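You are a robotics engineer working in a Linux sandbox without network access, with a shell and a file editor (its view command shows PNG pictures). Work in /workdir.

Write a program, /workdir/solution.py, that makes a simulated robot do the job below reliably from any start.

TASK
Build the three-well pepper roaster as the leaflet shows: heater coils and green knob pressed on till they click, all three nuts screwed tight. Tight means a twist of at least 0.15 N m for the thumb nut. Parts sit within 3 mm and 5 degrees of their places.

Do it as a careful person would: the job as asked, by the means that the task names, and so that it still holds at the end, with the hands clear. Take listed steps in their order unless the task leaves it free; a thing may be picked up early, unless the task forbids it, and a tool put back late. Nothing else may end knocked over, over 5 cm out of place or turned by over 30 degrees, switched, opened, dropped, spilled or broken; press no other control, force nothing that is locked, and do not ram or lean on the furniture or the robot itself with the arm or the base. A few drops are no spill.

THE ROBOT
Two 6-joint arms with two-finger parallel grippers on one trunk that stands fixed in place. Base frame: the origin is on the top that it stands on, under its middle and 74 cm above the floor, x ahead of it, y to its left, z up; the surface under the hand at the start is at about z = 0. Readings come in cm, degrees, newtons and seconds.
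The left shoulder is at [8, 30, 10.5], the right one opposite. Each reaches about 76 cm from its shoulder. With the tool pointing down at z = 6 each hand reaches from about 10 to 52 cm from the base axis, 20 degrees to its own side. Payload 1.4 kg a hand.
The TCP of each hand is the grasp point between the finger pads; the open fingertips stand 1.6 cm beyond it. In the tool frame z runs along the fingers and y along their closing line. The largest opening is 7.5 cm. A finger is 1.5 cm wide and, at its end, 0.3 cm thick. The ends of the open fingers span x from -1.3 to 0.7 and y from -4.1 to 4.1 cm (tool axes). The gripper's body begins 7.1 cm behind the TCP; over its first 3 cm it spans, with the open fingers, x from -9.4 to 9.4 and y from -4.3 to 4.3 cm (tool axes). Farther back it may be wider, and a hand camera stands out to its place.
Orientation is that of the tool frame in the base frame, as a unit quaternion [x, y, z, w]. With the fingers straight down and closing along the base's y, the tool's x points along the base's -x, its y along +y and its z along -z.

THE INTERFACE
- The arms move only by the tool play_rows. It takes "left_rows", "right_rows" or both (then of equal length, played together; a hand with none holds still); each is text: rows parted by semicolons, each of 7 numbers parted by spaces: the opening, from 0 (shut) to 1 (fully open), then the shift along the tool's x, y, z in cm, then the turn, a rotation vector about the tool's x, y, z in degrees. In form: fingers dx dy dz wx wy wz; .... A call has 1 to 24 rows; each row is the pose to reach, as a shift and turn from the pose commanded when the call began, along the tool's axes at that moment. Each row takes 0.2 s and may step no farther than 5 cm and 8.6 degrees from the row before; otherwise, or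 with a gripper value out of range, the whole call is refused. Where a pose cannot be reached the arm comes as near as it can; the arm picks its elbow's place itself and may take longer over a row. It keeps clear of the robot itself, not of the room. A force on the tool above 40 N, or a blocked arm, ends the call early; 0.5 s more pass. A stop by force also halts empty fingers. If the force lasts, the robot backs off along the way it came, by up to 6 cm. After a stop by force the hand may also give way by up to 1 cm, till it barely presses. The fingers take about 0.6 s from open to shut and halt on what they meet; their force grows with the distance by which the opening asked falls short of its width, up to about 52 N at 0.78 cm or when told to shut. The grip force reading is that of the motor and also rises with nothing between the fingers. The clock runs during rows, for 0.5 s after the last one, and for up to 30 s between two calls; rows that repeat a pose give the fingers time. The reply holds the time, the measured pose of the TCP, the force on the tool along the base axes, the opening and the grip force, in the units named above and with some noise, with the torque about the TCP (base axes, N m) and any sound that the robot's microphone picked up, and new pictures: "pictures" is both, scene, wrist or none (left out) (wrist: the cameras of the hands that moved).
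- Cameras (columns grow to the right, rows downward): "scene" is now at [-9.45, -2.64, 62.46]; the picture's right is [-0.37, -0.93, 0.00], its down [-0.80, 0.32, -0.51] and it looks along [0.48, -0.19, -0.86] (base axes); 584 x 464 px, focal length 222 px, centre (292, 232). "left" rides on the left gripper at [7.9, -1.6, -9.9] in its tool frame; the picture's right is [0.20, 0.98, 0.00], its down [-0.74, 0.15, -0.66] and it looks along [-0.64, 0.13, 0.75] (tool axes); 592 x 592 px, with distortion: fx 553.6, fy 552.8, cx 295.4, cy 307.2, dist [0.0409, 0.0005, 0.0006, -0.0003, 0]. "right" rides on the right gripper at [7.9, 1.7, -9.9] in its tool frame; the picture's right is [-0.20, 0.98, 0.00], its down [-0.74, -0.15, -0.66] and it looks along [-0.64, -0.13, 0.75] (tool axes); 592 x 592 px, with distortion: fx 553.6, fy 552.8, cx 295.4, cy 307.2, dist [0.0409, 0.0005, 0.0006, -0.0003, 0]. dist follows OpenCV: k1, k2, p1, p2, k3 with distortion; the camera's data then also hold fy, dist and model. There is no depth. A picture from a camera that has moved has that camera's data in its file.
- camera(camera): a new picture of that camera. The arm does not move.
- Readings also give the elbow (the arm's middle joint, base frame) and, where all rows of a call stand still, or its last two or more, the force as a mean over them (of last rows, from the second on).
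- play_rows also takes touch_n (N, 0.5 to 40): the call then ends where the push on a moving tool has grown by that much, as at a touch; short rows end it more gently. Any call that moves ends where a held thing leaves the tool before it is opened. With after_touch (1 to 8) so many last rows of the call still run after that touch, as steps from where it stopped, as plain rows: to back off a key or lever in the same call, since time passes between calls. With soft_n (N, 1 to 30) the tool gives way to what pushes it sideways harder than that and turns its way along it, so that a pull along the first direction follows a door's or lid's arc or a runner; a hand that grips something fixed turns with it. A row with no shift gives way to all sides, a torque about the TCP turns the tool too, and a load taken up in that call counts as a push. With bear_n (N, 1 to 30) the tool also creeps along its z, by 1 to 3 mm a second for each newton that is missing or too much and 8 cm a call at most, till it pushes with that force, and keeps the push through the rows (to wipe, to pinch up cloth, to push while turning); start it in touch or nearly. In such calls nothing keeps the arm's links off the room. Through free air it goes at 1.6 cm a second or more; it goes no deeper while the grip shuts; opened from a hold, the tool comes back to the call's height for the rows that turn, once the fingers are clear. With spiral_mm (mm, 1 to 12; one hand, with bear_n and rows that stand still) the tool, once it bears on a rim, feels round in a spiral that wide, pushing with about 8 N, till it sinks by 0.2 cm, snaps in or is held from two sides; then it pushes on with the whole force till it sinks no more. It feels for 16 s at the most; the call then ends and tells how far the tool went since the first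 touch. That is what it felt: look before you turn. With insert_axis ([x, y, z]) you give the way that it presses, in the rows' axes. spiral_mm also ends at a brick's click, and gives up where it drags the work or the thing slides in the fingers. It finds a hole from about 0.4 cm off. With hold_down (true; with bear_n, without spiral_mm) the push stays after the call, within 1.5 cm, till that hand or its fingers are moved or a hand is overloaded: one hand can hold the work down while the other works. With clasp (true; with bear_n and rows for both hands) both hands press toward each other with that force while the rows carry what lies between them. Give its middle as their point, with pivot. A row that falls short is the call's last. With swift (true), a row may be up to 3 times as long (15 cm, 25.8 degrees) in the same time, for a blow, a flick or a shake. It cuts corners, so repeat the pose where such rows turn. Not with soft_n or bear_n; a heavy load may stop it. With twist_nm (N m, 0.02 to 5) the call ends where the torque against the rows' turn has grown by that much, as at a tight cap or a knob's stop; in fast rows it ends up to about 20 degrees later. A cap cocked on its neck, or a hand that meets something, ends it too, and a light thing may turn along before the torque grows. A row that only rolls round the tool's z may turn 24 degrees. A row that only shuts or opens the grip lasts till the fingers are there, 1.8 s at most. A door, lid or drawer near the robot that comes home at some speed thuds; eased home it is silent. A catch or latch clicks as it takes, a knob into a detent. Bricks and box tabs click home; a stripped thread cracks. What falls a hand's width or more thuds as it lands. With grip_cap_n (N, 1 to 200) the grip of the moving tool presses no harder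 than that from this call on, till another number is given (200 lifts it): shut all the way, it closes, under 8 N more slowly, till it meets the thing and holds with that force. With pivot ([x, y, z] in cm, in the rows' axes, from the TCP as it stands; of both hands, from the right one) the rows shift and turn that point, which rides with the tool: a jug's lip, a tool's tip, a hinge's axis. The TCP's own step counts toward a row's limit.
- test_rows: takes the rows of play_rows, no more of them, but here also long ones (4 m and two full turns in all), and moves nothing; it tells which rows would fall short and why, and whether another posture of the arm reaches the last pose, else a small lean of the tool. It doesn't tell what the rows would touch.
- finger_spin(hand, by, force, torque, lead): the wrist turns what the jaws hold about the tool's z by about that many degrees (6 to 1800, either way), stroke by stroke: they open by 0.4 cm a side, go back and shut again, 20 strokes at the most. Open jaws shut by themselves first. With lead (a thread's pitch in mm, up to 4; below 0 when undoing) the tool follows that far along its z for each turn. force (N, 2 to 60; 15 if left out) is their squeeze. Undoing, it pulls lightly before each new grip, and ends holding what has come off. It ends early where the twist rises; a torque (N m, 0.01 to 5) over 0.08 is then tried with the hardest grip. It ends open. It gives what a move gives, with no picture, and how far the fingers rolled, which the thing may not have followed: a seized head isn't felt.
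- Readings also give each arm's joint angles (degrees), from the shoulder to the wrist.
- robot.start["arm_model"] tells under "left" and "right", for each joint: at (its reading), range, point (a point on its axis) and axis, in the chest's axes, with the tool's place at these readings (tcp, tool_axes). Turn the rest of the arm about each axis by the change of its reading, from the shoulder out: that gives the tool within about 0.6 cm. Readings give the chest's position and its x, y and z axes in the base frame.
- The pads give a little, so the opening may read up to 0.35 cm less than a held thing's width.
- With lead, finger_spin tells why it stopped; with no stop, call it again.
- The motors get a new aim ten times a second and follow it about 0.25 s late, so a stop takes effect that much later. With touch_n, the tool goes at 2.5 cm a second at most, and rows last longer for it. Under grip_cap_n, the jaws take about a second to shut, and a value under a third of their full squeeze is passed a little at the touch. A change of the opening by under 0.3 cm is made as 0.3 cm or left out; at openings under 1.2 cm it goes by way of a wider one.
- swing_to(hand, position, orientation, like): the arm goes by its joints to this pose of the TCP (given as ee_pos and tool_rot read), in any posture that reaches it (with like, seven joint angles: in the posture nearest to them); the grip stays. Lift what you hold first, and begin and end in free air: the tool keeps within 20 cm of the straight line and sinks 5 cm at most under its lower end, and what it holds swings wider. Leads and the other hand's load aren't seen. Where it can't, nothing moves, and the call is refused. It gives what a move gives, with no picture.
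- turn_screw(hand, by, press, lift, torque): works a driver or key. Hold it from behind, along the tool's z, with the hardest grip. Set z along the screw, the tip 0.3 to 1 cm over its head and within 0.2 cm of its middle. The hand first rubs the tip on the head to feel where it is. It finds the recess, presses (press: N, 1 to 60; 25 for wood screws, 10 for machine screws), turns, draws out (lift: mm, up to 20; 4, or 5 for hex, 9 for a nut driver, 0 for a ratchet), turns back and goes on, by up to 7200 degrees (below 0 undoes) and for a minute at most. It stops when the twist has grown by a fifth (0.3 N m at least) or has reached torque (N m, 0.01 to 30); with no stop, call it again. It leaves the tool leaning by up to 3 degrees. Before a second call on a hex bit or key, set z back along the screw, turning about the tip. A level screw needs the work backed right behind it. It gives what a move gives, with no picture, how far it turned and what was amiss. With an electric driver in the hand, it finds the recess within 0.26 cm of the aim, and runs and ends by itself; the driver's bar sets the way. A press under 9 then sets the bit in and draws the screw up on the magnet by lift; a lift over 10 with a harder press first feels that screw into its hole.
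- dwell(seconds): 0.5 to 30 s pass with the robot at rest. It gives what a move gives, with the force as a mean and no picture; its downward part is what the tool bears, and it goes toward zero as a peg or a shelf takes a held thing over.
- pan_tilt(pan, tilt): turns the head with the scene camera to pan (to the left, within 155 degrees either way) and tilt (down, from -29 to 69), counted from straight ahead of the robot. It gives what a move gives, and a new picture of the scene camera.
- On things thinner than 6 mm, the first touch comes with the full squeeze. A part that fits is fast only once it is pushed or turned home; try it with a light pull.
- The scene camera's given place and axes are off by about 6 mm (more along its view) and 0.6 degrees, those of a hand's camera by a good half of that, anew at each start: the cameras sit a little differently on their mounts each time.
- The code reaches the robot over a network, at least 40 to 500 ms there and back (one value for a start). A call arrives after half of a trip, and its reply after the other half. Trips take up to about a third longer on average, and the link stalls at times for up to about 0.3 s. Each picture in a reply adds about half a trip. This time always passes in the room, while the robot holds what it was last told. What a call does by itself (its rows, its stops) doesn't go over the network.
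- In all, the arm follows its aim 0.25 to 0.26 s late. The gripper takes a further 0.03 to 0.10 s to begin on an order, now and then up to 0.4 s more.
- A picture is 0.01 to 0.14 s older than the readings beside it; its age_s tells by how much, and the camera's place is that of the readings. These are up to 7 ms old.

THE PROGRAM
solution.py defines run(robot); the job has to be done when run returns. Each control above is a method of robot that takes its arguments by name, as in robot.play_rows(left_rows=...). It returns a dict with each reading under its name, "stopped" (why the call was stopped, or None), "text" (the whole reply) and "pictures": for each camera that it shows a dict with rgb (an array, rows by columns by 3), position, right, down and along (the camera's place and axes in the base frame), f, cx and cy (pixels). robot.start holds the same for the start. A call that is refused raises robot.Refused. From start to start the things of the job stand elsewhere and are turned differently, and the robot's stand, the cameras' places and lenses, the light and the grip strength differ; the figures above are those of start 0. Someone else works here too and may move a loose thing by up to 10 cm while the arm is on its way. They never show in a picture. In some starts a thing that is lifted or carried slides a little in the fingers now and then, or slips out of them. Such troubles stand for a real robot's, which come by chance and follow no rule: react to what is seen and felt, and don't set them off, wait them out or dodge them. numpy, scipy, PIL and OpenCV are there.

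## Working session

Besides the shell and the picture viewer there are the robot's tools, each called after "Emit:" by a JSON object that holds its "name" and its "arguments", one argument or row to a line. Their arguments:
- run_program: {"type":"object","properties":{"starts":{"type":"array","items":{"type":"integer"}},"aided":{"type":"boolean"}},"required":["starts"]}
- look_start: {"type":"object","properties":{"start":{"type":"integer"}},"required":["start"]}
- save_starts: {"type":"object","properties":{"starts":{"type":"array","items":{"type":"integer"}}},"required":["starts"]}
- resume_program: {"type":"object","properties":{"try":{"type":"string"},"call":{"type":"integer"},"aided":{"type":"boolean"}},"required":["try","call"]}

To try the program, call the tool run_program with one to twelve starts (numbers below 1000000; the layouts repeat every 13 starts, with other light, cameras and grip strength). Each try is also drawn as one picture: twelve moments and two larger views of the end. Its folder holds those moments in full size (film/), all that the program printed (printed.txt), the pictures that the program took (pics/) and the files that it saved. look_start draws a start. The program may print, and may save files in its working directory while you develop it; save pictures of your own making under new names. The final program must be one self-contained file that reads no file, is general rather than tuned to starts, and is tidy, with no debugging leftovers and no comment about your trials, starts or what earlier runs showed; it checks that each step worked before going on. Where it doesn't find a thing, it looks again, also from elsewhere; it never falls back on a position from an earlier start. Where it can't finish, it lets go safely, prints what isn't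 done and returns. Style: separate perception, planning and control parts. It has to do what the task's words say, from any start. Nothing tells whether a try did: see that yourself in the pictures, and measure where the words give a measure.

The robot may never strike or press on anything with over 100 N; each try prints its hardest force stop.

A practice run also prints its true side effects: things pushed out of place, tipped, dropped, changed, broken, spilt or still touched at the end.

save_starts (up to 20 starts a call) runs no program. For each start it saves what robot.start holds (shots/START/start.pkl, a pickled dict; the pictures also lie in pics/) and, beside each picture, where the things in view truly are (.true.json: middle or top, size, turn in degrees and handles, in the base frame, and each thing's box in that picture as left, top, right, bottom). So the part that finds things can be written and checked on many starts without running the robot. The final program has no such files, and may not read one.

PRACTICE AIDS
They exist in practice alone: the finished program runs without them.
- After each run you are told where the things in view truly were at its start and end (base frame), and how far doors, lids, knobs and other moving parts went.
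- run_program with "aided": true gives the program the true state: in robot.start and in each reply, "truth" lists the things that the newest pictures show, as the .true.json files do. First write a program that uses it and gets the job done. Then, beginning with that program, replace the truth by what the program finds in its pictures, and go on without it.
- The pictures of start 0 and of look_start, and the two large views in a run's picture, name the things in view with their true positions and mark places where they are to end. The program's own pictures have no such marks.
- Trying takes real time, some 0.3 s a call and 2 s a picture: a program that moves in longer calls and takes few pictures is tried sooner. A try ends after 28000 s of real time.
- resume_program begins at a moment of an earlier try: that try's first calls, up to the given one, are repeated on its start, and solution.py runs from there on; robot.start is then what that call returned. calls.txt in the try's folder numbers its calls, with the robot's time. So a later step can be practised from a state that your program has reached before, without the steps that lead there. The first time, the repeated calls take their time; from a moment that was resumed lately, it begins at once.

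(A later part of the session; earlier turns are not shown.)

Emit:
{"name": "run_program", "arguments": {
  "starts": [0,1,2,4,6,7,8,11],
  "aided": true
}}

```text
start 0: the program ran to its end; ended at 514 s after 151 calls; force stops 0; side effects: none; picture: runs/030_start0/film.png
truly, at the start (base frame, cm): roaster base middle [28.4, -25.0, 7.8], turned -90.0 degrees; clay well middle [48.3, -16.6, 5.6], turned -75.0 degrees; clay well middle [38.5, -0.8, 5.6], turned -93.0 degrees; clay well middle [38.9, 10.8, 5.6], turned -110.0 degrees; roaster shell middle [43.9, -48.7, 5.6], turned -88.0 degrees; roaster top plate middle [26.6, -68.1, 1.4], turned -58.0 degrees; well lid middle [10.6, -9.7, 1.6], turned -56.0 degrees; well lid middle [9.8, 1.8, 1.6], turned -70.0 degrees; well lid middle [14.1, 15.3, 1.6], turned -100.0 degrees; heater coil middle [33.7, -10.1, 3.7], turned -96.0 degrees; heater coil middle [28.5, 0.9, 3.7], turned -80.0 degrees; heater coil middle [28.8, 14.5, 3.7], turned -98.0 degrees; thumb nut middle [19.7, -36.8, 0.7], turned -115.0 degrees; green knob middle [19.2, -14.0, 0.9], turned -111.0 degrees; leaflet middle [65.3, -15.7, 13.3], turned -92.0 degrees
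truly, at the end (base frame, cm): roaster base middle [28.4, -25.0, 7.8], turned -90.0 degrees; clay well middle [48.3, -16.6, 5.6], turned -75.0 degrees; clay well middle [19.2, -2.6, 5.6], turned -65.0 degrees; clay well middle [38.9, 10.8, 5.6], turned -110.0 degrees; roaster shell middle [43.9, -48.7, 5.6], turned -88.0 degrees; roaster top plate middle [26.6, -68.1, 1.4], turned -58.0 degrees; well lid middle [6.3, -14.6, 1.6], turned -57.0 degrees; well lid middle [9.8, 1.8, 1.6], turned -70.0 degrees; well lid middle [14.1, 15.3, 1.6], turned -100.0 degrees; heater coil middle [33.7, -10.1, 3.7], turned -96.0 degrees; heater coil middle [28.5, 0.9, 3.7], turned -80.0 degrees; heater coil middle [28.8, 14.5, 3.7], turned -98.0 degrees; thumb nut middle [19.7, -36.8, 0.7], turned -115.0 degrees; thumb nut middle [25.1, -47.7, 0.7], turned -103.0 degrees; green knob middle [19.2, -14.0, 0.9], turned -111.0 degrees
well [90, 0] ] tilt 0 yaw -65.0 72s
CRASH 149 solution.py", line 2589, in go
    try: right(job,prepare(job,kind,tilt))
                   ~~~~~~~^^^^^^^^^^^^^^^
  File "solution.py", line 2551, in prepare
    if part.known and part.fallen and kind in EITHER_END and lean(part.frame)<120:
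       ^^^^
UnboundLocalError: cannot access local variable 'part' where it is not associated with a value

start 1: the program ran to its end; ended at 316 s after 104 calls; force stops 0; side effects: none; picture: runs/030_start1/film.png
truly, at the start (base frame, cm): roaster base middle [28.4, -15.0, 7.8], turned -90.0 degrees; clay well middle [42.5, 1.4, 5.6], turned -103.0 degrees; clay well middle [43.6, 11.3, 5.6], turned -101.0 degrees; clay well middle [38.6, 20.8, 5.6], turned -77.0 degrees; roaster shell middle [38.5, -40.3, 5.6], turned -109.0 degrees; roaster top plate middle [18.6, -54.0, 1.4], turned -68.0 degrees; well lid middle [14.7, 1.0, 1.6], turned -125.0 degrees; well lid middle [19.0, 11.0, 1.6], turned -99.0 degrees; well lid middle [10.8, 11.4, 1.6], turned -91.0 degrees; heater coil middle [28.4, 2.2, 3.7], turned -82.0 degrees; heater coil middle [31.4, 12.1, 3.7], turned -91.0 degrees; heater coil middle [29.2, 23.5, 3.7], turned -90.0 degrees; thumb nut middle [12.8, -16.1, 0.7], turned -78.0 degrees; thumb nut middle [13.9, -28.8, 0.7], turned -118.0 degrees; thumb nut middle [22.3, -33.5, 0.7], turned -109.0 degrees; green knob middle [13.5, -8.2, 0.9], turned -83.0 degrees
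truly, at the end (base frame, cm): roaster base middle [28.4, -15.0, 7.8], turned -90.0 degrees; clay well middle [42.5, 1.4, 5.6], turned -103.0 degrees; clay well middle [43.6, 11.3, 5.6], turned -101.0 degrees; clay well middle [38.6, 20.8, 5.6], turned -77.0 degrees; roaster shell middle [38.5, -40.3, 5.6], turned -109.0 degrees; roaster top plate middle [18.6, -54.0, 1.4], turned -68.0 degrees; well lid middle [14.7, 1.0, 1.6], turned -125.0 degrees; well lid middle [19.0, 11.0, 1.6], turned -99.0 degrees; well lid middle [31.4, 31.5, 1.7], turned -159.0 degrees; heater coil middle [28.4, 2.2, 3.7], turned -82.0 degrees; heater coil middle [31.4, 12.1, 3.7], turned -91.0 degrees; heater coil middle [22.9, -36.3, 3.7], turned 168.0 degrees; thumb nut middle [12.8, -16.1, 0.7], turned -78.0 degrees; thumb nut middle [23.4, 24.2, 0.7], turned 23.0 degrees; green knob middle [13.5, -8.2, 0.9], turned -83.0 degrees
nut [0] 4] tilt 0 yaw 23.0 0s
  [55 t=164] heard: thud
stuck [31.83 31.01  1.7 ] -1.1349325264600256
lid [138, 138] ilt 137 yaw -159.0 126s

start 2: the program ran to its end; ended at 307 s after 96 calls; force stops 0; side effects: none; picture: runs/030_start2/film.png
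truly, at the start (base frame, cm): roaster base middle [26.4, -24.6, 7.8], turned -92.0 degrees; clay well middle [42.5, -7.6, 5.6], turned -90.0 degrees; clay well middle [43.0, 1.7, 5.6], turned -109.0 degrees; clay well middle [38.4, 14.3, 5.6], turned -90.0 degrees; roaster shell middle [40.0, -48.7, 5.6], turned -105.0 degrees; roaster top plate middle [23.2, -64.6, 1.4], turned -57.0 degrees; well lid middle [20.9, -8.5, 1.6], turned -109.0 degrees; well lid middle [12.4, 2.0, 1.6], turned -102.0 degrees; well lid middle [11.6, 12.0, 1.6], turned -75.0 degrees; heater coil middle [32.3, -7.1, 3.7], turned -94.0 degrees; heater coil middle [33.9, 2.6, 3.7], turned -92.0 degrees; heater coil middle [28.9, 12.5, 3.7], turned -89.0 degrees; green knob middle [17.1, -17.1, 0.9], turned -87.0 degrees; leaflet middle [65.0, -20.7, 13.3], turned -95.0 degrees
truly, at the end (base frame, cm): roaster base middle [26.4, -24.6, 7.8], turned -92.0 degrees; clay well middle [42.5, -7.6, 5.6], turned -90.0 degrees; clay well middle [43.0, 1.7, 5.6], turned -109.0 degrees; clay well middle [38.4, 14.3, 5.6], turned -90.0 degrees; roaster shell middle [40.0, -48.7, 5.6], turned -105.0 degrees; roaster top plate middle [23.2, -64.6, 1.4], turned -57.0 degrees; well lid middle [20.9, -8.5, 1.6], turned -109.0 degrees; well lid middle [12.4, 2.0, 1.6], turned -102.0 degrees; well lid middle [11.6, 12.0, 1.6], turned -75.0 degrees; heater coil middle [32.3, -7.1, 3.7], turned -94.0 degrees; heater coil middle [33.9, 2.6, 3.7], turned -92.0 degrees; heater coil middle [28.9, 12.5, 3.7], turned -89.0 degrees; thumb nut middle [17.9, -2.4, 0.7], turned 34.0 degrees; thumb nut middle [16.1, -39.3, 0.7], turned -114.0 degrees; thumb nut middle [21.5, -45.2, 0.7], turned -115.0 degrees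; green knob middle [15.0, -7.0, 0.9], turned 70.0 degrees
case failed knob the knob is not where it was
nut [0]  tilt 0 yaw -115.0 0s

start 4: the program ran to its end; ended at 291 s after 102 calls; force stops 0; side effects: none; picture: runs/030_start4/film.png
truly, at the start (base frame, cm): roaster base middle [30.0, 5.5, 7.8], turned -88.0 degrees; clay well middle [40.5, 22.3, 5.6], turned -86.0 degrees; clay well middle [38.0, 32.6, 5.6], turned -94.0 degrees; clay well middle [39.9, 43.9, 5.6], turned -70.0 degrees; roaster shell middle [40.5, -20.7, 5.6], turned -70.0 degrees; roaster top plate middle [27.5, -36.8, 1.4], turned -72.0 degrees; well lid middle [6.5, 12.6, 1.6], turned -66.0 degrees; well lid middle [20.4, 32.9, 1.6], turned -109.0 degrees; well lid middle [13.6, 41.5, 1.6], turned -91.0 degrees; heater coil middle [30.9, 21.1, 3.7], turned -97.0 degrees; heater coil middle [29.4, 30.8, 3.7], turned -92.0 degrees; thumb nut middle [13.5, 3.3, 0.7], turned -85.0 degrees; thumb nut middle [14.2, -3.5, 0.7], turned -116.0 degrees; thumb nut middle [12.1, -16.0, 0.7], turned -117.0 degrees; green knob middle [14.7, 14.5, 0.9], turned -103.0 degrees; leaflet middle [63.1, 15.9, 13.3], turned -85.0 degrees
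truly, at the end (base frame, cm): 
  [33 t=104] heard: thud
coil [0] ] tilt 0 yaw -97.0 0s
stuck [ 20.23 -50.21   1.7 ] -22.483215325574864
lid [138, 138] ] tilt 0 yaw -66.0 59s

start 6: the program ran to its end; ended at 743 s after 238 calls; force stops 0; side effects: none; picture: runs/030_start6/film.png
truly, at the start (base frame, cm): roaster base middle [28.4, -15.0, 7.8], turned -90.0 degrees; clay well middle [44.9, -8.7, 5.6], turned -100.0 degrees; clay well middle [45.9, 9.3, 5.6], turned -124.0 degrees; clay well middle [42.7, 20.1, 5.6], turned -107.0 degrees; roaster shell middle [40.5, -38.0, 5.6], turned -89.0 degrees; roaster top plate middle [21.3, -54.7, 1.4], turned -63.0 degrees; well lid middle [26.7, -0.2, 1.6], turned -97.0 degrees; well lid middle [15.1, 1.8, 1.6], turned -95.0 degrees; well lid middle [11.2, 11.7, 1.6], turned -104.0 degrees; heater coil middle [36.3, 1.0, 3.7], turned -89.0 degrees; heater coil middle [27.9, 11.0, 3.7], turned -92.0 degrees; heater coil middle [28.2, 26.4, 3.7], turned -98.0 degrees; thumb nut middle [12.6, -17.2, 0.7], turned -68.0 degrees; thumb nut middle [26.2, -35.2, 0.7], turned -125.0 degrees; green knob middle [15.0, -10.3, 0.9], turned -108.0 degrees; leaflet middle [62.2, -26.7, 13.3], turned -92.0 degrees
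truly, at the end (base frame, cm): roaster base middle [28.4, -15.0, 7.8], turned -90.0 degrees; clay well middle [44.9, -8.7, 5.6], turned -100.0 degrees; clay well middle [45.9, 9.3, 5.6], turned -124.0 degrees; clay well middle [20.2, 17.9, 5.6], turned -153.0 degrees; roaster shell middle [40.5, -38.0, 5.6], turned -89.0 degrees; roaster top plate middle [21.3, -54.7, 1.4], turned -63.0 degrees; well lid middle [26.7, -0.2, 1.6], turned -97.0 degrees; well lid middle [15.1, 1.8, 1.6], turned -95.0 degrees; well lid middle [46.9, 39.5, 1.7], turned -151.0 degrees; heater coil middle [36.3, 1.0, 3.7], turned -89.0 degrees; heater coil middle [27.9, 11.0, 3.7], turned -92.0 degrees; heater coil middle [28.2, 26.4, 3.7], turned -98.0 degrees; thumb nut middle [12.6, -17.2, 0.7], turned -68.0 degrees; thumb nut middle [26.2, -35.2, 0.7], turned -125.0 degrees; thumb nut middle [19.6, -38.0, 0.7], turned -59.0 degrees; green knob middle [15.0, -10.3, 0.9], turned -108.0 degrees
well [90, 0]  tilt 0 yaw -153.0 72s
  [109 t=326] heard: thud
 setback 193 not found
stuck [48.57 38.3   1.7 ] -174.99259466868918
lid [None, 138] ilt 137 yaw -151.0 271s

start 7: the program ran to its end; ended at 547 s after 179 calls; force stops 0; side effects: none; picture: runs/030_start7/film.png
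truly, at the start (base frame, cm): roaster base middle [28.4, -25.0, 7.8], turned -90.0 degrees; clay well middle [40.2, -8.4, 5.6], turned -107.0 degrees; clay well middle [37.9, 2.2, 5.6], turned -95.0 degrees; clay well middle [39.5, 12.6, 5.6], turned -117.0 degrees; roaster shell middle [39.0, -50.4, 5.6], turned -97.0 degrees; roaster top plate middle [21.3, -61.7, 1.4], turned -86.0 degrees; well lid middle [16.2, -8.8, 1.6], turned -114.0 degrees; well lid middle [17.9, 2.2, 1.6], turned -101.0 degrees; well lid middle [9.8, 13.2, 1.6], turned -90.0 degrees; heater coil middle [28.3, -8.4, 3.7], turned -88.0 degrees; heater coil middle [28.6, 1.2, 3.7], turned -82.0 degrees; heater coil middle [29.8, 16.6, 3.7], turned -103.0 degrees; thumb nut middle [18.0, -37.4, 0.7], turned -89.0 degrees; green knob middle [13.7, -21.5, 0.9], turned -108.0 degrees; leaflet middle [60.5, -16.0, 13.3], turned -101.0 degrees
truly, at the end (base frame, cm): roaster base middle [28.4, -25.0, 7.8], turned -90.0 degrees; clay well middle [40.2, -8.4, 5.6], turned -107.0 degrees; clay well middle [37.9, 2.2, 5.6], turned -95.0 degrees; clay well middle [39.5, 12.6, 5.6], turned -117.0 degrees; roaster shell middle [39.0, -50.4, 5.6], turned -97.0 degrees; roaster top plate middle [21.3, -61.7, 1.4], turned -86.0 degrees; well lid middle [16.2, -8.8, 1.6], turned -114.0 degrees; well lid middle [17.9, 2.2, 1.6], turned -101.0 degrees; well lid middle [9.8, 13.2, 1.6], turned -90.0 degrees; heater coil middle [28.3, -8.4, 3.7], turned -88.0 degrees; heater coil middle [40.8, 23.1, 3.7], turned 176.0 degrees; heater coil middle [29.8, 16.6, 3.7], turned -103.0 degrees; green knob middle [36.2, 30.8, 0.9], turned -74.0 degrees
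  [41 t=127] heard: thud
coil [90, 0] ] tilt 0 yaw 176.0 90s
knob [180, 90, 0] ] tilt 0 yaw -74.0 145s

start 8: the program ran to its end; ended at 347 s after 118 calls; force stops 0; side effects: none; picture: runs/030_start8/film.png
truly, at the start (base frame, cm): roaster base middle [32.6, 5.5, 7.8], turned -91.0 degrees; clay well middle [41.4, 21.9, 5.6], turned -86.0 degrees; clay well middle [37.9, 29.9, 5.6], turned -96.0 degrees; clay well middle [47.8, 34.8, 5.6], turned -101.0 degrees; roaster shell middle [34.1, -16.4, 5.6], turned -87.0 degrees; roaster top plate middle [22.1, -31.3, 1.4], turned -86.0 degrees; well lid middle [18.2, 23.4, 1.6], turned -72.0 degrees; well lid middle [16.4, 32.8, 1.6], turned -78.0 degrees; well lid middle [14.8, 42.6, 1.6], turned -76.0 degrees; heater coil middle [29.4, 20.6, 3.7], turned -92.0 degrees; heater coil middle [28.7, 30.7, 3.7], turned -105.0 degrees; heater coil middle [32.5, 43.6, 3.7], turned -60.0 degrees; thumb nut middle [17.6, -7.1, 0.7], turned -77.0 degrees; thumb nut middle [12.7, -8.1, 0.7], turned -80.0 degrees; thumb nut middle [7.5, -10.5, 0.7], turned -73.0 degrees; green knob middle [15.4, 3.6, 0.9], turned -110.0 degrees
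truly, at the end (base frame, cm): 
lid [138, 0] ] tilt 0 yaw -35.0 70s
  [110 t=324] heard: thud
coil [0]  tilt 0 yaw -105.0 0s

start 11: the program ran to its end; ended at 398 s after 106 calls; force stops 0; side effects: none; picture: runs/030_start11/film.png
truly, at the start (base frame, cm): roaster base middle [30.3, 5.8, 7.8], turned -89.0 degrees; clay well middle [43.1, 21.6, 5.6], turned -78.0 degrees; clay well middle [41.8, 30.8, 5.6], turned -83.0 degrees; clay well middle [38.5, 39.0, 5.6], turned -99.0 degrees; roaster shell middle [38.2, -16.1, 5.6], turned -92.0 degrees; roaster top plate middle [35.5, -35.5, 1.4], turned -68.0 degrees; well lid middle [8.1, 13.1, 1.6], turned -70.0 degrees; well lid middle [20.5, 24.8, 1.6], turned -97.0 degrees; well lid middle [17.8, 43.8, 1.6], turned -112.0 degrees; heater coil middle [30.7, 20.7, 3.7], turned -91.0 degrees; heater coil middle [31.6, 29.8, 3.7], turned -98.0 degrees; thumb nut middle [25.4, -12.3, 0.7], turned -86.0 degrees; thumb nut middle [8.8, -2.3, 0.7], turned -68.0 degrees; thumb nut middle [23.0, -19.3, 0.7], turned -57.0 degrees; green knob middle [13.6, 4.3, 0.9], turned -101.0 degrees; leaflet middle [65.8, 12.4, 13.3], turned -91.0 degrees
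truly, at the end (base frame, cm): roaster base middle [30.3, 5.8, 7.8], turned -89.0 degrees; clay well middle [43.1, 21.6, 5.6], turned -78.0 degrees; clay well middle [41.8, 30.8, 5.6], turned -83.0 degrees; clay well middle [38.5, 39.0, 5.6], turned -99.0 degrees; roaster shell middle [38.2, -16.1, 5.6], turned -92.0 degrees; roaster top plate middle [35.5, -35.5, 1.4], turned -68.0 degrees; well lid middle [8.1, 13.1, 1.6], turned -70.0 degrees; well lid middle [20.5, 24.8, 1.6], turned -97.0 degrees; well lid middle [17.8, 43.8, 1.6], turned -112.0 degrees; heater coil middle [30.7, 20.7, 3.7], turned -91.0 degrees; heater coil middle [31.6, 29.8, 3.7], turned -98.0 degrees; heater coil middle [28.6, 46.3, 3.7], turned -92.0 degrees; thumb nut middle [25.4, -12.3, 0.7], turned -86.0 degrees; thumb nut middle [8.8, -2.3, 0.7], turned -68.0 degrees; thumb nut middle [18.2, -10.5, 0.7], turned -98.0 degrees; green knob middle [13.6, 4.3, 0.9], turned -101.0 degrees
nut [0] ] tilt 0 yaw -98.0 0s
CRASH 104 solution.py", line 2589, in go
    try: right(job,prepare(job,kind,tilt))
                   ~~~~~~~^^^^^^^^^^^^^^^
  File "solution.py", line 2551, in prepare
    if part.known and part.fallen and kind in EITHER_END and lean(part.frame)<120:
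       ^^^^
UnboundLocalError: cannot access local variable 'part' where it is not associated with a value
```

```bash
cd /workdir/dev; cat p0_head.py p1_shapes.py p5_world.py | head -c 29500
```

```text
"""Assembles the three-well pepper roaster with two arms.

Layout: geometry helpers, the parts' shapes, perception, planning, control, the job.
Lengths are in cm, angles in degrees, poses are 4 x 4 matrices in the robot's base frame.
"""
from itertools import chain, islice, permutations, product, takewhile, tee

import cv2
import numpy as np
from scipy import ndimage
from scipy.linalg import block_diag
from scipy.spatial import ConvexHull
from scipy.spatial.distance import cdist
from scipy.spatial.transform import Rotation

# ======================================================================================
# Geometry helpers
# ======================================================================================
UP, ORIGIN = np.array([0.0, 0.0, 1.0]), np.zeros(3)


def turn(vector):
    """Rotation matrix of a rotation vector in degrees."""
    return cv2.Rodrigues(np.radians(np.asarray(vector, float)))[0]


def turn_vector(matrix):
    return Rotation.from_matrix(matrix).as_rotvec(degrees=True)


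def about_x(angle):
    c, s = np.cos(np.radians(angle)), np.sin(np.radians(angle))
    return np.array([[1, 0, 0], [0, c, -s], [0, s, c]])


def about_y(angle):
    c, s = np.cos(np.radians(angle)), np.sin(np.radians(angle))
    return np.array([[c, 0, s], [0, 1, 0], [-s, 0, c]])


def about_z(angle):
    c, s = np.cos(np.radians(angle)), np.sin(np.radians(angle))
    return np.array([[c, -s, 0], [s, c, 0], [0, 0, 1]])


def pose(position=(0, 0, 0), rotation=None):
    result = np.eye(4)
    result[:3, 3] = position
    if rotation is not None:
        result[:3, :3] = rotation
    return result


def inverse(frame):
    return pose(-frame[:3, :3].T @ frame[:3, 3], frame[:3, :3].T)


def carry(frame, points):
    return np.asarray(points, float) @ frame[:3, :3].T + frame[:3, 3]


def shifted(frame, shift):
    return pose(frame[:3, 3] + shift, frame[:3, :3])


def twist_motion(twist, pivot):
    """Rigid motion of a twist (shift, rotation vector) taken about a pivot."""
    rotation = turn(twist[3:])
    return pose(pivot + twist[:3] - rotation @ pivot, rotation)


def motion_twist(motion, pivot):
    return np.r_[carry(motion, pivot) - pivot, turn_vector(motion[:3, :3])]


def frame_twists(frame, pivot):
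    """Matrix that takes a twist in a frame's own axes to a twist about the pivot in the outer axes."""
    rotation = frame[:3, :3]
    lever = np.radians(np.cross(rotation.T, pivot - frame[:3, 3])).T
    return np.block([[rotation, lever], [np.zeros((3, 3)), rotation]])


def spread_of(shift, angle):
    """Square root of a pose's covariance from its standard deviations along and about the axes."""
    return np.diag(np.maximum(np.r_[np.broadcast_to(shift, 3), np.broadcast_to(angle, 3)], 1e-3))


def unit(vector):
    vector = np.asarray(vector, float)
    return vector / np.maximum(np.linalg.norm(vector, axis=-1, keepdims=True), 1e-9)


def direction(angle):
    return np.array([np.cos(np.radians(angle)), np.sin(np.radians(angle)), 0.0])


def bearing(vector):
    return float(np.degrees(np.arctan2(vector[1], vector[0])))


def wrapped(angle, period=360.0):
    return (angle + period / 2) % period - period / 2


def lean(frame):
    """Angle between a frame's z axis and the vertical."""
    return float(np.degrees(np.arccos(np.clip(frame[2, 2], -1, 1))))


def aligning(source, target):
    """Smallest rotation that takes one direction into another."""
    axis = np.cross(source, target)
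    return turn(unit(axis) * np.degrees(np.arctan2(np.linalg.norm(axis), np.dot(source, target))))


def flat_distance(a, b):
    return float(np.hypot(a[0] - b[0], a[1] - b[1]))


# ======================================================================================
# The parts: each is a stack of upright cylinders with holes, its origin under its middle
# ======================================================================================
(UNKNOWN, MAT, BLACK, PLINTH, BRASS, STEEL, CLAY, CLAY_INSIDE, COIL_RIM, COIL_SIDE, COIL_INSIDE,
 ENAMEL, ENAMEL_RIM, PLATE_FACE, RED, GREEN, BRASS_SIDE, SHADE, LID_FACE, CLAY_END) = range(20)
LOOKS = np.array([(0, 0, 0), (88, 112, 134), (38, 38, 40), (150, 143, 132), (113, 83, 31), (130, 130, 130),
                  (135, 76, 48), (80, 43, 28), (165, 161, 152), (85, 84, 80), (105, 101, 94),
                  (130, 125, 104), (185, 179, 152), (125, 122, 116), (120, 42, 36), (45, 89, 51), (62, 54, 22),
                  (50, 48, 46), (125, 120, 116), (104, 59, 40)], float)
SHINY = np.isin(np.arange(len(LOOKS)), (UNKNOWN, STEEL))
MAT_REACH = 56.0


class Solid:
    """An upright cylinder. `looks` are the materials of its faces, its side and its holes' walls.

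    `lying` are its looks with the light from above on its side, and
    `rough` is how far flutes, threads or chamfers take its edges from the plain shape.
    """

    def __init__(self, radius, foot, top, looks, at=(0.0, 0.0), bore=None, holes=(), outlined=True, rough=0.02, lying=None):
        self.x, self.y, self.rough = at[0], at[1], rough
        self.radius, self.foot, self.top, self.outlined = radius, foot, top, outlined
        self.looks = (looks,) * 3 if np.isscalar(looks) else looks
        self.lying = lying or self.looks
        self.holes = list(holes) + ([(self.x, self.y, bore)] if bore else [])


class Body:
    def __init__(self, solids, frame):
        self.solids, self.frame = solids, frame
        self.radius = max(np.hypot(solid.x, solid.y) + solid.radius for solid in solids)
        self.height = max(solid.top for solid in solids)

    @property
    def place(self):
        return self.frame[:3, 3]

    @property
    def middle(self):
        return carry(self.frame, UP * self.height / 2)

    @property
    def levels(self):
        """The heights of its lowest and its highest point."""
        upright, aslant = self.frame[2, 2], np.hypot(*self.frame[:2, 2])
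        levels = [self.place[2] + upright * height + sign * aslant * solid.radius
                  for solid in self.solids for height in (solid.foot, solid.top) for sign in (-1, 1)]
        return min(levels), max(levels)


FLOOR, LEDGE, ROD_TOP = 3.2, 2.4, 15.6
RINGS = [4.6 * direction(angle) for angle in (0, 120, 240)]
RODS = [7.0 * direction(angle) for angle in (60, 180, 300)]
SHAFT = 11.5 * direction(180)
SHAPES = {
    "base": [Solid(9.35, 1.0, LEDGE, BLACK), Solid(9.35, 0.0, 1.0, BLACK, outlined=False),
             Solid(8.6, LEDGE, 2.93, PLINTH), Solid(8.4, 2.93, FLOOR, PLINTH),
             Solid(2.3, 0.0, 2.2, BLACK, at=SHAFT, outlined=False),
             Solid(0.28, 2.2, 3.17, (COIL_RIM, BLACK, BLACK), at=SHAFT)]
    + [Solid(3.84, FLOOR, 3.85, BRASS, at=ring, bore=3.58) for ring in RINGS]
    + [Solid(0.286, FLOOR, ROD_TOP, STEEL, at=rod) for rod in RODS],
    "shell": [Solid(9.0, 0.0, 11.2, (ENAMEL_RIM, ENAMEL, ENAMEL), bore=8.74)]
    + [Solid(9.01, stripe, stripe + 0.49, RED, bore=8.95) for stripe in (1.4, 9.32)],
    "plate": [Solid(9.31, 0.02, 0.58, (PLATE_FACE, SHADE, SHADE),
                    holes=[(*ring[:2], 3.1) for ring in RINGS] + [(*rod[:2], 0.38) for rod in RODS]),
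              Solid(0.79, 0.58, 2.8, BLACK)],
    "well": [Solid(2.985, 0.35, 11.17, (CLAY, CLAY, CLAY_INSIDE), bore=2.53, rough=0.035, lying=(CLAY_END, CLAY, CLAY_INSIDE)),
             Solid(2.7, 0.1, 1.0, CLAY_INSIDE, outlined=False, lying=(CLAY_END,) * 3),
             Solid(2.55, 0.0, 0.4, CLAY, outlined=False, lying=(CLAY_END,) * 3)],
    "coil": [Solid(3.5, 6.67, 7.4, COIL_RIM, bore=3.19), Solid(3.47, 1.6, 6.67, COIL_SIDE, bore=3.25, rough=0.05),
             Solid(3.49, 0.25, 1.6, COIL_RIM, bore=3.25),
             Solid(3.3, 0.0, 7.0, (COIL_RIM, COIL_INSIDE, COIL_INSIDE), bore=3.1, outlined=False)],
    "lid": [Solid(3.05, 0.8, 1.1, (LID_FACE, STEEL, STEEL)), Solid(0.88, 1.53, 3.06, RED, rough=0.03),
            Solid(0.75, 3.06, 3.22, RED, rough=0.03), Solid(1.0, 1.1, 1.53, LID_FACE, outlined=False),
            Solid(2.3, 0.0, 0.8, SHADE, outlined=False)],
    "nut": [Solid(1.1, 0.04, 1.38, (BRASS, BRASS_SIDE, SHADE), bore=0.37, rough=0.055, lying=(BRASS_SIDE, BRASS, SHADE))],
    "knob": [Solid(1.245, 0.9, 1.645, GREEN), Solid(1.31, 0.04, 0.9, GREEN, rough=0.08)],
}
COUNTS = {"base": 1, "shell": 1, "plate": 1, "coil": 3, "well": 3, "lid": 3, "nut": 3, "knob": 1}
PERIOD = {"base": 360, "plate": 120}
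WEIGHT = {"shell": 2.0, "plate": 1.0, "well": 1.0, "coil": 1.0, "lid": 0.2, "nut": 0.2, "knob": 0.1}
# The tilts at which a part can come to rest after a fall. A nut is the same either way up.
FALLEN = {"coil": (90, 180), "well": (90, 180), "nut": (90,), "lid": (138, 180), "knob": (90, 180)}
EITHER_END = ("coil", "well", "knob")


def resting(kind, tilt):
    """The pose of a part that touches the table, tilted toward +x, with its middle over the origin."""
    body = Body(SHAPES[kind], pose(rotation=about_y(tilt)))
    return shifted(body.frame, (-body.middle[0], 0.0, -body.levels[0]))


# ======================================================================================
# Perception: one Kalman filter over the errors of arms and cameras and the parts' poses
# ======================================================================================
class Belief:
    def __init__(self):
        self.mean, self.cov = np.zeros(0), np.zeros((0, 0))

    def add(self, deviations):
        """New unknowns with these standard deviations. Gives their place in the state."""
        self.mean = np.r_[self.mean, np.zeros(len(deviations))]
        self.cov = block_diag(self.cov, np.diag(np.square(deviations)))
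        return slice(len(self.mean) - len(deviations), len(self.mean))

    def fade(self, block, keep, root):
        """Keeps only a share of what is known about some unknowns, and adds noise to them."""
        keep = np.broadcast_to(keep, len(root))
        self.mean[block] *= keep
        self.cov[block] *= keep[:, None]
        self.cov[:, block] *= keep
        self.cov[block, block] += root @ root.T

    def learn(self, slopes, expected, fit):
        gain = self.cov @ slopes.T @ np.linalg.inv(expected)
        self.mean += gain @ fit.twist
        self.cov -= gain @ (expected - fit.spread) @ gain.T
        self.cov = (self.cov + self.cov.T) / 2


class Mounted:
    """Something that rides on a carrier, or stands fixed if it has none, at a pose that is not known exactly."""

    def __init__(self, belief, carrier, local, root):
        self.belief, self.block = belief, belief.add(np.zeros(6))
        self.mount(carrier, local, root)

    def mount(self, carrier, local, root):
        self.carrier, self.local = carrier, local
        self.belief.fade(self.block, 0.0, root)

    def loosen(self, root):
        self.belief.fade(self.block, 1.0, root)

    @property
    def relative(self):
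        return self.local @ twist_motion(self.belief.mean[self.block], ORIGIN)

    @property
    def frame(self):
        return self.relative if self.carrier is None else self.carrier.frame @ self.relative

    def slopes(self, pivot):
        """Its twist about the pivot for each unknown of the filter."""
        result = np.zeros((6, len(self.belief.mean))) if self.carrier is None else self.carrier.slopes(pivot)
        result[:, self.block] += frame_twists(self.frame, pivot)
        return result


class Hand:
    """Where a tool truly is: the joints are off their readings by offsets, bending, play and a changing rest."""
    WOBBLE = np.array([0.1, 0.1, 0.1, 0.18, 0.18, 0.18])

    def __init__(self, belief, side):
        self.belief, self.side = belief, side
        self.stand = Mounted(belief, None, pose(SHOULDER[side]), spread_of(0.35, 0.35))
        self.blocks = [belief.add(deviations) for deviations in
                       ([1.5] * 6, [0.2, 0.06, 0.06, 0.5, 0.7, 0.7], [0.2] * 6, self.WOBBLE)]
        self.joints, self.lag, self.gap = None, np.zeros(6), WIDEST

    def read(self, joints, lag, gap):
        if self.joints is not None:
            keep = np.exp(-np.abs(joints - self.joints) / 15 - np.abs(joints - self.joints).max() / 60 - 0.003)
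            self.belief.fade(self.blocks[-1], keep, np.diag(self.WOBBLE * np.sqrt(1 - keep ** 2)))
        self.joints, self.lag, self.gap = joints, lag, gap

    def _causes(self, joints, lag):
        torques = weight_torques(self.side, joints) + STIFFNESS * lag
        return [np.ones(6), torques, np.tanh(torques / (0.6 * STIFFNESS * FRICTION)), np.ones(6)]

    def errors(self, joints, lag=0.0):
        return sum(self.belief.mean[block] * cause for block, cause in zip(self.blocks, self._causes(joints, lag)))

    @property
    def footing(self):
        return self.stand.frame @ pose(-SHOULDER[self.side])

    @property
    def true_joints(self):
        return self.joints + self.errors(self.joints, self.lag)

    @property
    def frame(self):
        return self.footing @ tool_pose(self.side, self.true_joints)

    def slopes(self, pivot):
        result, twists = self.stand.slopes(pivot), joint_twists(self.side, self.joints, pivot)
        for block, cause in zip(self.blocks, self._causes(self.joints, self.lag)):
            result[:, block] += twists * cause
        return result


class Part(Mounted):
    """A part on the table, in a hand or on the base. `play` is how it may shift unseen where it is now.

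    It is `seated` once it sits on its `seat`, and `fast` once it needs no more pressing or turning.
    It is `suspect` as long as it may have fallen over unseen. `width` is what lay between the fingers when it was taken.
    """

    def __init__(self, belief, kind):
        super().__init__(belief, None, np.eye(4), spread_of(0, 0))
        self.kind, self.known, self.suspect, self.play = kind, False, False, spread_of(0, 0)
        self.seat, self.seated, self.fast = None, False, False
        self.width, self.failed_grasps, self.awkward_places = 0.0, [], []

    @property
    def place(self):
        return self.frame[:3, 3]

    @property
    def body(self):
        return Body(SHAPES[self.kind], self.frame)

    @property
    def fallen(self):
        return lean(self.frame) > 60

    @property
    def tilts(self):
        """The tilts at which it may rest on the table."""
        return (0, *FALLEN.get(self.kind, ())) if self.suspect else (0,)

    def rest_at(self, frame, doubt):
        """Takes the part to rest on the table near this pose."""
        tilt = min(self.tilts, key=lambda tilt: abs(tilt - lean(frame)))
        rest, turning = resting(self.kind, tilt), 1.5 if tilt % 180 else float(self.kind in PERIOD)
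        spot = pose(Body(SHAPES[self.kind], frame).middle * (1, 1, 0), about_z(bearing(frame[:3, 2 if tilt % 180 else 0])))
        to_own = frame_twists(inverse(rest), ORIGIN)
        self.mount(None, spot @ rest, to_own @ spread_of((doubt, doubt, 0.01), (0.03, 0.03, 8.0 * turning)))
        self.known, self.play = True, to_own @ spread_of((0.1, 0.1, 0), (0, 0, 0.6 * turning))

    def ride(self, hand, relative):
        """Takes the part to be held. It can slide along the pads and swivel between them."""
        self.play = frame_twists(inverse(relative), ORIGIN) @ spread_of((0.07, 0.025, 0.07), (0.35, 0.9, 0.35))
        self.play[5] *= 1.0 if self.kind in PERIOD else 0.01
        self.mount(hand, relative, 1.5 * self.play)
        self.suspect = False

    def sit_on(self, base, local):
        self.play = spread_of(0.06, (0.4, 0.4, 0.4 * (self.kind in PERIOD)))
        self.mount(base, local, self.play)


SPOTS, BACK_ROW = table_grid(2.0) + 0.7 * UP, np.arange(*TABLE_Y)


class World:
    """All that the program knows about where things are."""

    def __init__(self):
        self.belief = Belief()
        self.hands = {side: Hand(self.belief, side) for side in SHOULDER}
        self.cameras = {side: Mounted(self.belief, self.hands[side], CAMERA_MOUNT[side], spread_of(0.28, 0.3))
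                        for side in SHOULDER}
        self.cameras["scene"] = Mounted(self.belief, None, np.eye(4), spread_of((0.5, 0.5, 0.8), 0.5))
        self.gains = {name: np.ones(3) for name in self.cameras}
        self.parts = [Part(self.belief, kind) for kind, count in COUNTS.items() for _ in range(count)]
        self.base = self.parts[0]
        self.uncalibrated, self.bounds = set(SHOULDER), (47.0, 50.0, -75.0)
        self.beside_leaflet = np.zeros(len(BACK_ROW), bool)
        self.unsearched, self.vacated = np.ones(SPOTS.shape[:2]), []

    def bodies(self, without=()):
        return [part.body for part in self.parts if part.known and part not in without]

    def take_bounds(self):
        """The leaflet stands just behind the parts, and the room ends some way beside them."""
        bodies = self.bodies(without=[part for part in self.parts if part.suspect or part.fallen])
        self.bounds = (max([self.bounds[0]] + [body.place[0] + body.solids[0].radius - 0.5 for body in bodies]),
                       max([self.bounds[1]] + [body.place[1] + 18 for body in bodies]),
                       min([self.bounds[2]] + [body.place[1] - 25 for body in bodies]))

    def note_leaflet(self, view):
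        """Where the mat shows behind the parts, the leaflet does not stand."""
        pixels = view.project([[(53, y, z) for y in BACK_ROW] for z in (7, 9, 11, 13)])
        free = (is_blue(view.sample(view.rgb, pixels)) & (view.sight(pixels) > 1e3)).all(0)
        self.beside_leaflet |= ndimage.binary_opening(free, np.ones(7))

    def view(self, name, picture):
        """A picture, with its colours balanced and its camera where it is believed to be."""
        view = View(picture)
        gain = view.mat_gain()
        self.gains[name] = self.gains[name] if gain is None else gain
        view.balance(self.gains[name])
        view.camera = self.cameras[name]
        if name == "scene":
            view.camera.local = view.frame
        view.frame = view.camera.frame
        return view

    def mask_robot(self, view):
        mask, cover = view.silhouette(), view.cover
        for side, hand in self.hands.items():
            blocks = [carry(hand.frame, block) for block in hand_blocks(side, hand.gap)]
            capsules = arm_capsules(side, hand.true_joints)
            if view.camera.carrier is hand:
                cover = view.distances(blocks[:-1])
            else:
                mask |= view.silhouette(blocks, capsules + [(SHOULDER[side] * (1, 1, 0), SHOULDER[side], 4.5)])
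        view.cover = ndimage.minimum_filter(np.where(mask, 0, cover), 7 if view.camera.carrier else 3)

    def _measure(self, view, thing, pivot, size, sketch):
        """Fits an outline within what the filter allows."""
        slopes = thing.slopes(pivot) - view.camera.slopes(pivot)
        sight = pivot - view.eye
        pixel = np.linalg.norm(sight) / view.focal[0]
        noise = block_diag((0.015 + 0.35 * pixel) ** 2 * np.eye(3) + (0.35 * pixel / size) ** 2 * np.outer(sight, sight),
                           (0.05 + 30 * pixel / size) ** 2 * np.eye(3))
        expected = slopes @ self.belief.cov @ slopes.T + noise
        fit = fit_outline(sketch, pivot, expected)
        fit.slopes, fit.expected = slopes, expected
        return fit

    def _accept(self, view, fit, least_share, least_count):
        """Learns from a fit if it is good."""
        fit.good = (fit.share >= least_share and fit.count >= least_count
                    and fit.twist @ np.linalg.solve(fit.expected, fit.twist) < 40)
        if fit.good:
            self.belief.learn(fit.slopes, fit.expected, fit)
            view.frame = view.camera.frame
        return fit.good

    def observe_fingers(self, view):
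        """Learns how a hand's camera sits from where it shows its own fingers."""
        hand = view.camera.carrier
        frame, blocks = hand.frame, finger_blocks(hand.gap)

        def sketch(motion, coarseness, _):
            return finger_outline(view, [carry(motion @ frame, block) for block in blocks], 5 * coarseness)
        return self._accept(view, self._measure(view, hand, frame[:3, 3], 4.0, sketch), 0.6, 40)

    def _match(self, view, part):
        body, others = part.body, self.bodies(without=[part])
        spacing = np.clip(0.2 * body.radius * view.focal[0] / np.linalg.norm(body.middle - view.eye), 1.5, 5.0)

        def sketch(motion, coarseness, beyond):
            return body_outline(view, Body(body.solids, motion @ body.frame), others, spacing * coarseness, beyond)
        return self._measure(view, part, body.middle, max(body.radius, body.height / 2), sketch)

    def find(self, view, part, doubts=(0, 3, 9), least_share=0.45):
        """Looks for a part where it is believed to be, allowing for a shift only if that explains the picture better."""
        before, best = self.belief.cov.copy(), None
        for doubt in doubts:
            part.loosen(doubt * part.play)
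            fit = self._match(view, part)
            if best is None or (fit.count > 1.15 * best.count + 3 and fit.share > best.share + 0.08):
                best, loosened = fit, self.belief.cov
            self.belief.cov = before.copy()
            if best.share > 0.62:
                break
        self.belief.cov = loosened
        if not self._accept(view, best, least_share, 10):
            self.belief.cov = before
        return best

    def edges_in_view(self, view, part):
        """About how many pixels of its outline a part should show."""
        if not (part.known and view.covers(part.body)):
            return 0
        spacing = np.clip(0.5 * part.body.radius * view.focal[0] / np.linalg.norm(part.place - view.eye), 2.0, 9.0)
        return spacing * len(body_outline(view, part.body, self.bodies(without=[part]), spacing))

    def find_all(self, view, parts):
        """Observes those of the parts that show in a view, beginning with the one that shows most.

        Gives the fits of those that ought to show well.
        """
        edges, fits = {part: self.edges_in_view(view, part) for part in parts}, {}
        for part in sorted(parts, key=edges.get, reverse=True):
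            if edges[part] >= 60:
                fits[part] = self.find(view, part, (0, 3) if edges[part] >= 400 or part.carrier is None else (0,))
        return {part: fit for part, fit in fits.items() if edges[part] >= (150 if view.camera.carrier else 90)}

    def built(self):
        return [part for part in self.parts if part.known and self.base in (part, part.carrier)]

    def lose(self, part):
        """Gives up where a part was believed to be, and makes the table round there due for a search."""
        self.vacated.append((part.kind, part.body.middle))
        nearness = np.exp(-0.5 * (np.linalg.norm((SPOTS - part.place)[..., :2], axis=-1) / 8) ** 2)
        self.unsearched = np.maximum(self.unsearched, 0.15 + 10 * nearness)
        part.known = part.seated = part.fast = False
        part.suspect = True

    def is_there(self, view, part):
        """Observes a part on the table. A faint outline is excused where no mat shows in its place."""
        fit = self.find(view, part)
        if fit.good or mat_showing(view, part.body, self.bodies(without=[part])) > 0.08:
            return fit.good
        return self.find(view, part, (0,), 0.3).good

    def check_loose(self, view, without=()):
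        """Observes the parts on the table. Gives those that are not where they were, and are now lost."""
        fits = self.find_all(view, [part for part in self.parts[1:] if part.carrier is None and part not in without])
        gone = [part for part, fit in fits.items()
                if fit.share < 0.3 and mat_showing(view, part.body, self.bodies(without=[part])) > 0.22]
        for part in gone:
            self.lose(part)
        return gone

    def note_searched(self, view):
        spots = SPOTS.reshape(-1, 3)
        away = np.linalg.norm(spots - view.eye, axis=1)
        seen = ((view.depth(spots) > 5) & (view.sight(view.project(spots), 25) > away)
                & (cast(view.eye, unit(spots - view.eye), self.bodies() + FEET)[0] > away - 0.5))
        left = np.clip(away / 150, 0.05, 1) ** 2 if view.camera.carrier else 0.4
        self.unsearched *= np.where(seen, left, 1.0).reshape(self.unsearched.shape)

    def likeliest_spot(self, part):
        """Where to look next for a part, or None if all has been searched."""
        near_base = np.exp(-(np.linalg.norm(SPOTS - self.base.place, axis=-1) / 50) ** 2) if self.base.known else 1.0
        chances = self.unsearched * near_base * self.free_for(part, SPOTS) * self.within_bounds(SPOTS, -2.0, -2.0)
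        chances = ndimage.gaussian_filter(chances, 3.0, mode="constant")
        if chances.max() < 0.004:
            return None
        spot = SPOTS[np.unravel_index(np.argmax(chances), chances.shape)]
        self.unsearched *= 1 - 0.7 * np.exp(-0.5 * (np.linalg.norm(SPOTS - spot, axis=-1) / 7) ** 2)
        return spot

    def within_bounds(self, places, margin, aside):
        back, left, right = self.bounds
        x, y = places[..., 0], places[..., 1]
        return (x > 8 + margin) & (x < back - margin) & (y < left - aside) & (y > right + aside)

    def free_for(self, part, places, margin=-0.8):
        """Whether the part's middle could be over each of these places. With a margin, the others count in full."""
        radius = SHAPES[part.kind][0].radius
        free = np.all([np.linalg.norm(places - foot.place, axis=-1) > 5 + max(2 * margin, 0) for foot in FEET], axis=0)
        for other in self.parts:
            if other.known and other is not part and other.carrier is None:
                body = other.body
                reach = np.hypot(body.radius, other.fallen * body.height / 2) if margin > 0 else body.solids[0].radius
                free &= np.linalg.norm((places - body.middle)[..., :2], axis=-1) > radius + reach + margin
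        return free

    def neighbours(self, part):
        """The loose parts close to one, the nearest first."""
        gaps = {other: flat_distance(other.body.middle, part.body.middle) - other.body.radius for other in self.parts[1:]
                if other.known and other.carrier is None and other is not part}
        return [other for other in sorted(gaps, key=gaps.get) if gaps[other] < part.body.height + 5]

    def missing(self, *kinds):
        return [part for part in self.parts if not part.known and (part.kind in kinds or not kinds)]

    def _try_at(self, view, part, frames):
        """Takes a part to rest near that one of these poses which the picture bears out best, if any."""
        def merit(frame):
            part.rest_at(frame, 1.0)
            return self._match(view, part).merit
        part.rest_at(max(frames, key=merit) if len(frames) > 1 else frames[0], 1.0)
        part.known = (in_the_open(view, part.body, self.bodies(without=[part])) > 0.35
                      and self.find(view, part, (0,), 0.5 if part.suspect else 0.55).good)

    def search(self, view, kind):
        """Looks anywhere in the picture for the parts of this kind that are not known.

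        A place from which such a part was lost is believed again only from a hand's camera.
        """
        missing = self.missing(kind)
        if not missing:
            return
        barred = [place for lost, place in self.vacated if lost == kind and view.camera.carrier is None]
        likely = [found for tilt in missing[0].tilts for found in
                  likely_poses(view, kind, tilt, lambda places: self.free_for(missing[0], places), len(missing) + 3)]
        for _, frame in sorted(likely, key=lambda found: -found[0]):
            place = Body(SHAPES[kind], frame).middle * (1, 1, 0)
            if missing and self.free_for(missing[0], place) and all(flat_distance(place, old) > 1.5 for old in barred):
                yaws = range(0, 120, 20) if kind in PERIOD else [0]
                self._try_at(view, missing[0], [frame @ pose(rotation=about_z(yaw)) for yaw in yaws])
                missing = self.missing(kind)

    def identify(self, view, part):
        """Tells from a close view how a suspect part rests, about where it is believed to be. Else it is lost.

        The outline gives the way of its axis, and the shading tells which end is its top.
        """
        place, believed = part.body.middle * (1, 1, 0), part.frame
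        heading = bearing(believed[:3, 2 if part.fallen else 0])
        self._try_at(view, part, [pose(place, about_z(heading + yaw)) @ resting(part.kind, tilt)
                                  for tilt in part.tilts for yaw in yaws_of(part.kind, tilt)])
        if not part.known:
            part.rest_at(believed, 1.0)
            return self.lose(part)
        body, others = part.body, self.bodies(without=[part])
        flipped = Body(body.solids, body.frame @ pose(body.height * UP, about_y(180)))
        if part.kind in EITHER_END and shading_error(view, flipped, others) < shading_error(view, body, others):
            self._try_at(view, part, [flipped.frame])

    def orient_base(self, view):
        """The bare base looks alike every third of a turn, but for its control box."""
        frames = [self.base.frame @ pose(rotation=about_z(yaw)) for yaw in (0, 120, 240)]
        showing = [box_showing(view, frame) for frame in frames]
        if self.base.known and max(showing) > showing[0] + 0.25:
            self.base.rest_at(frames[np.argmax(showing)], 0.5)
            self.find(view, self.base)
```

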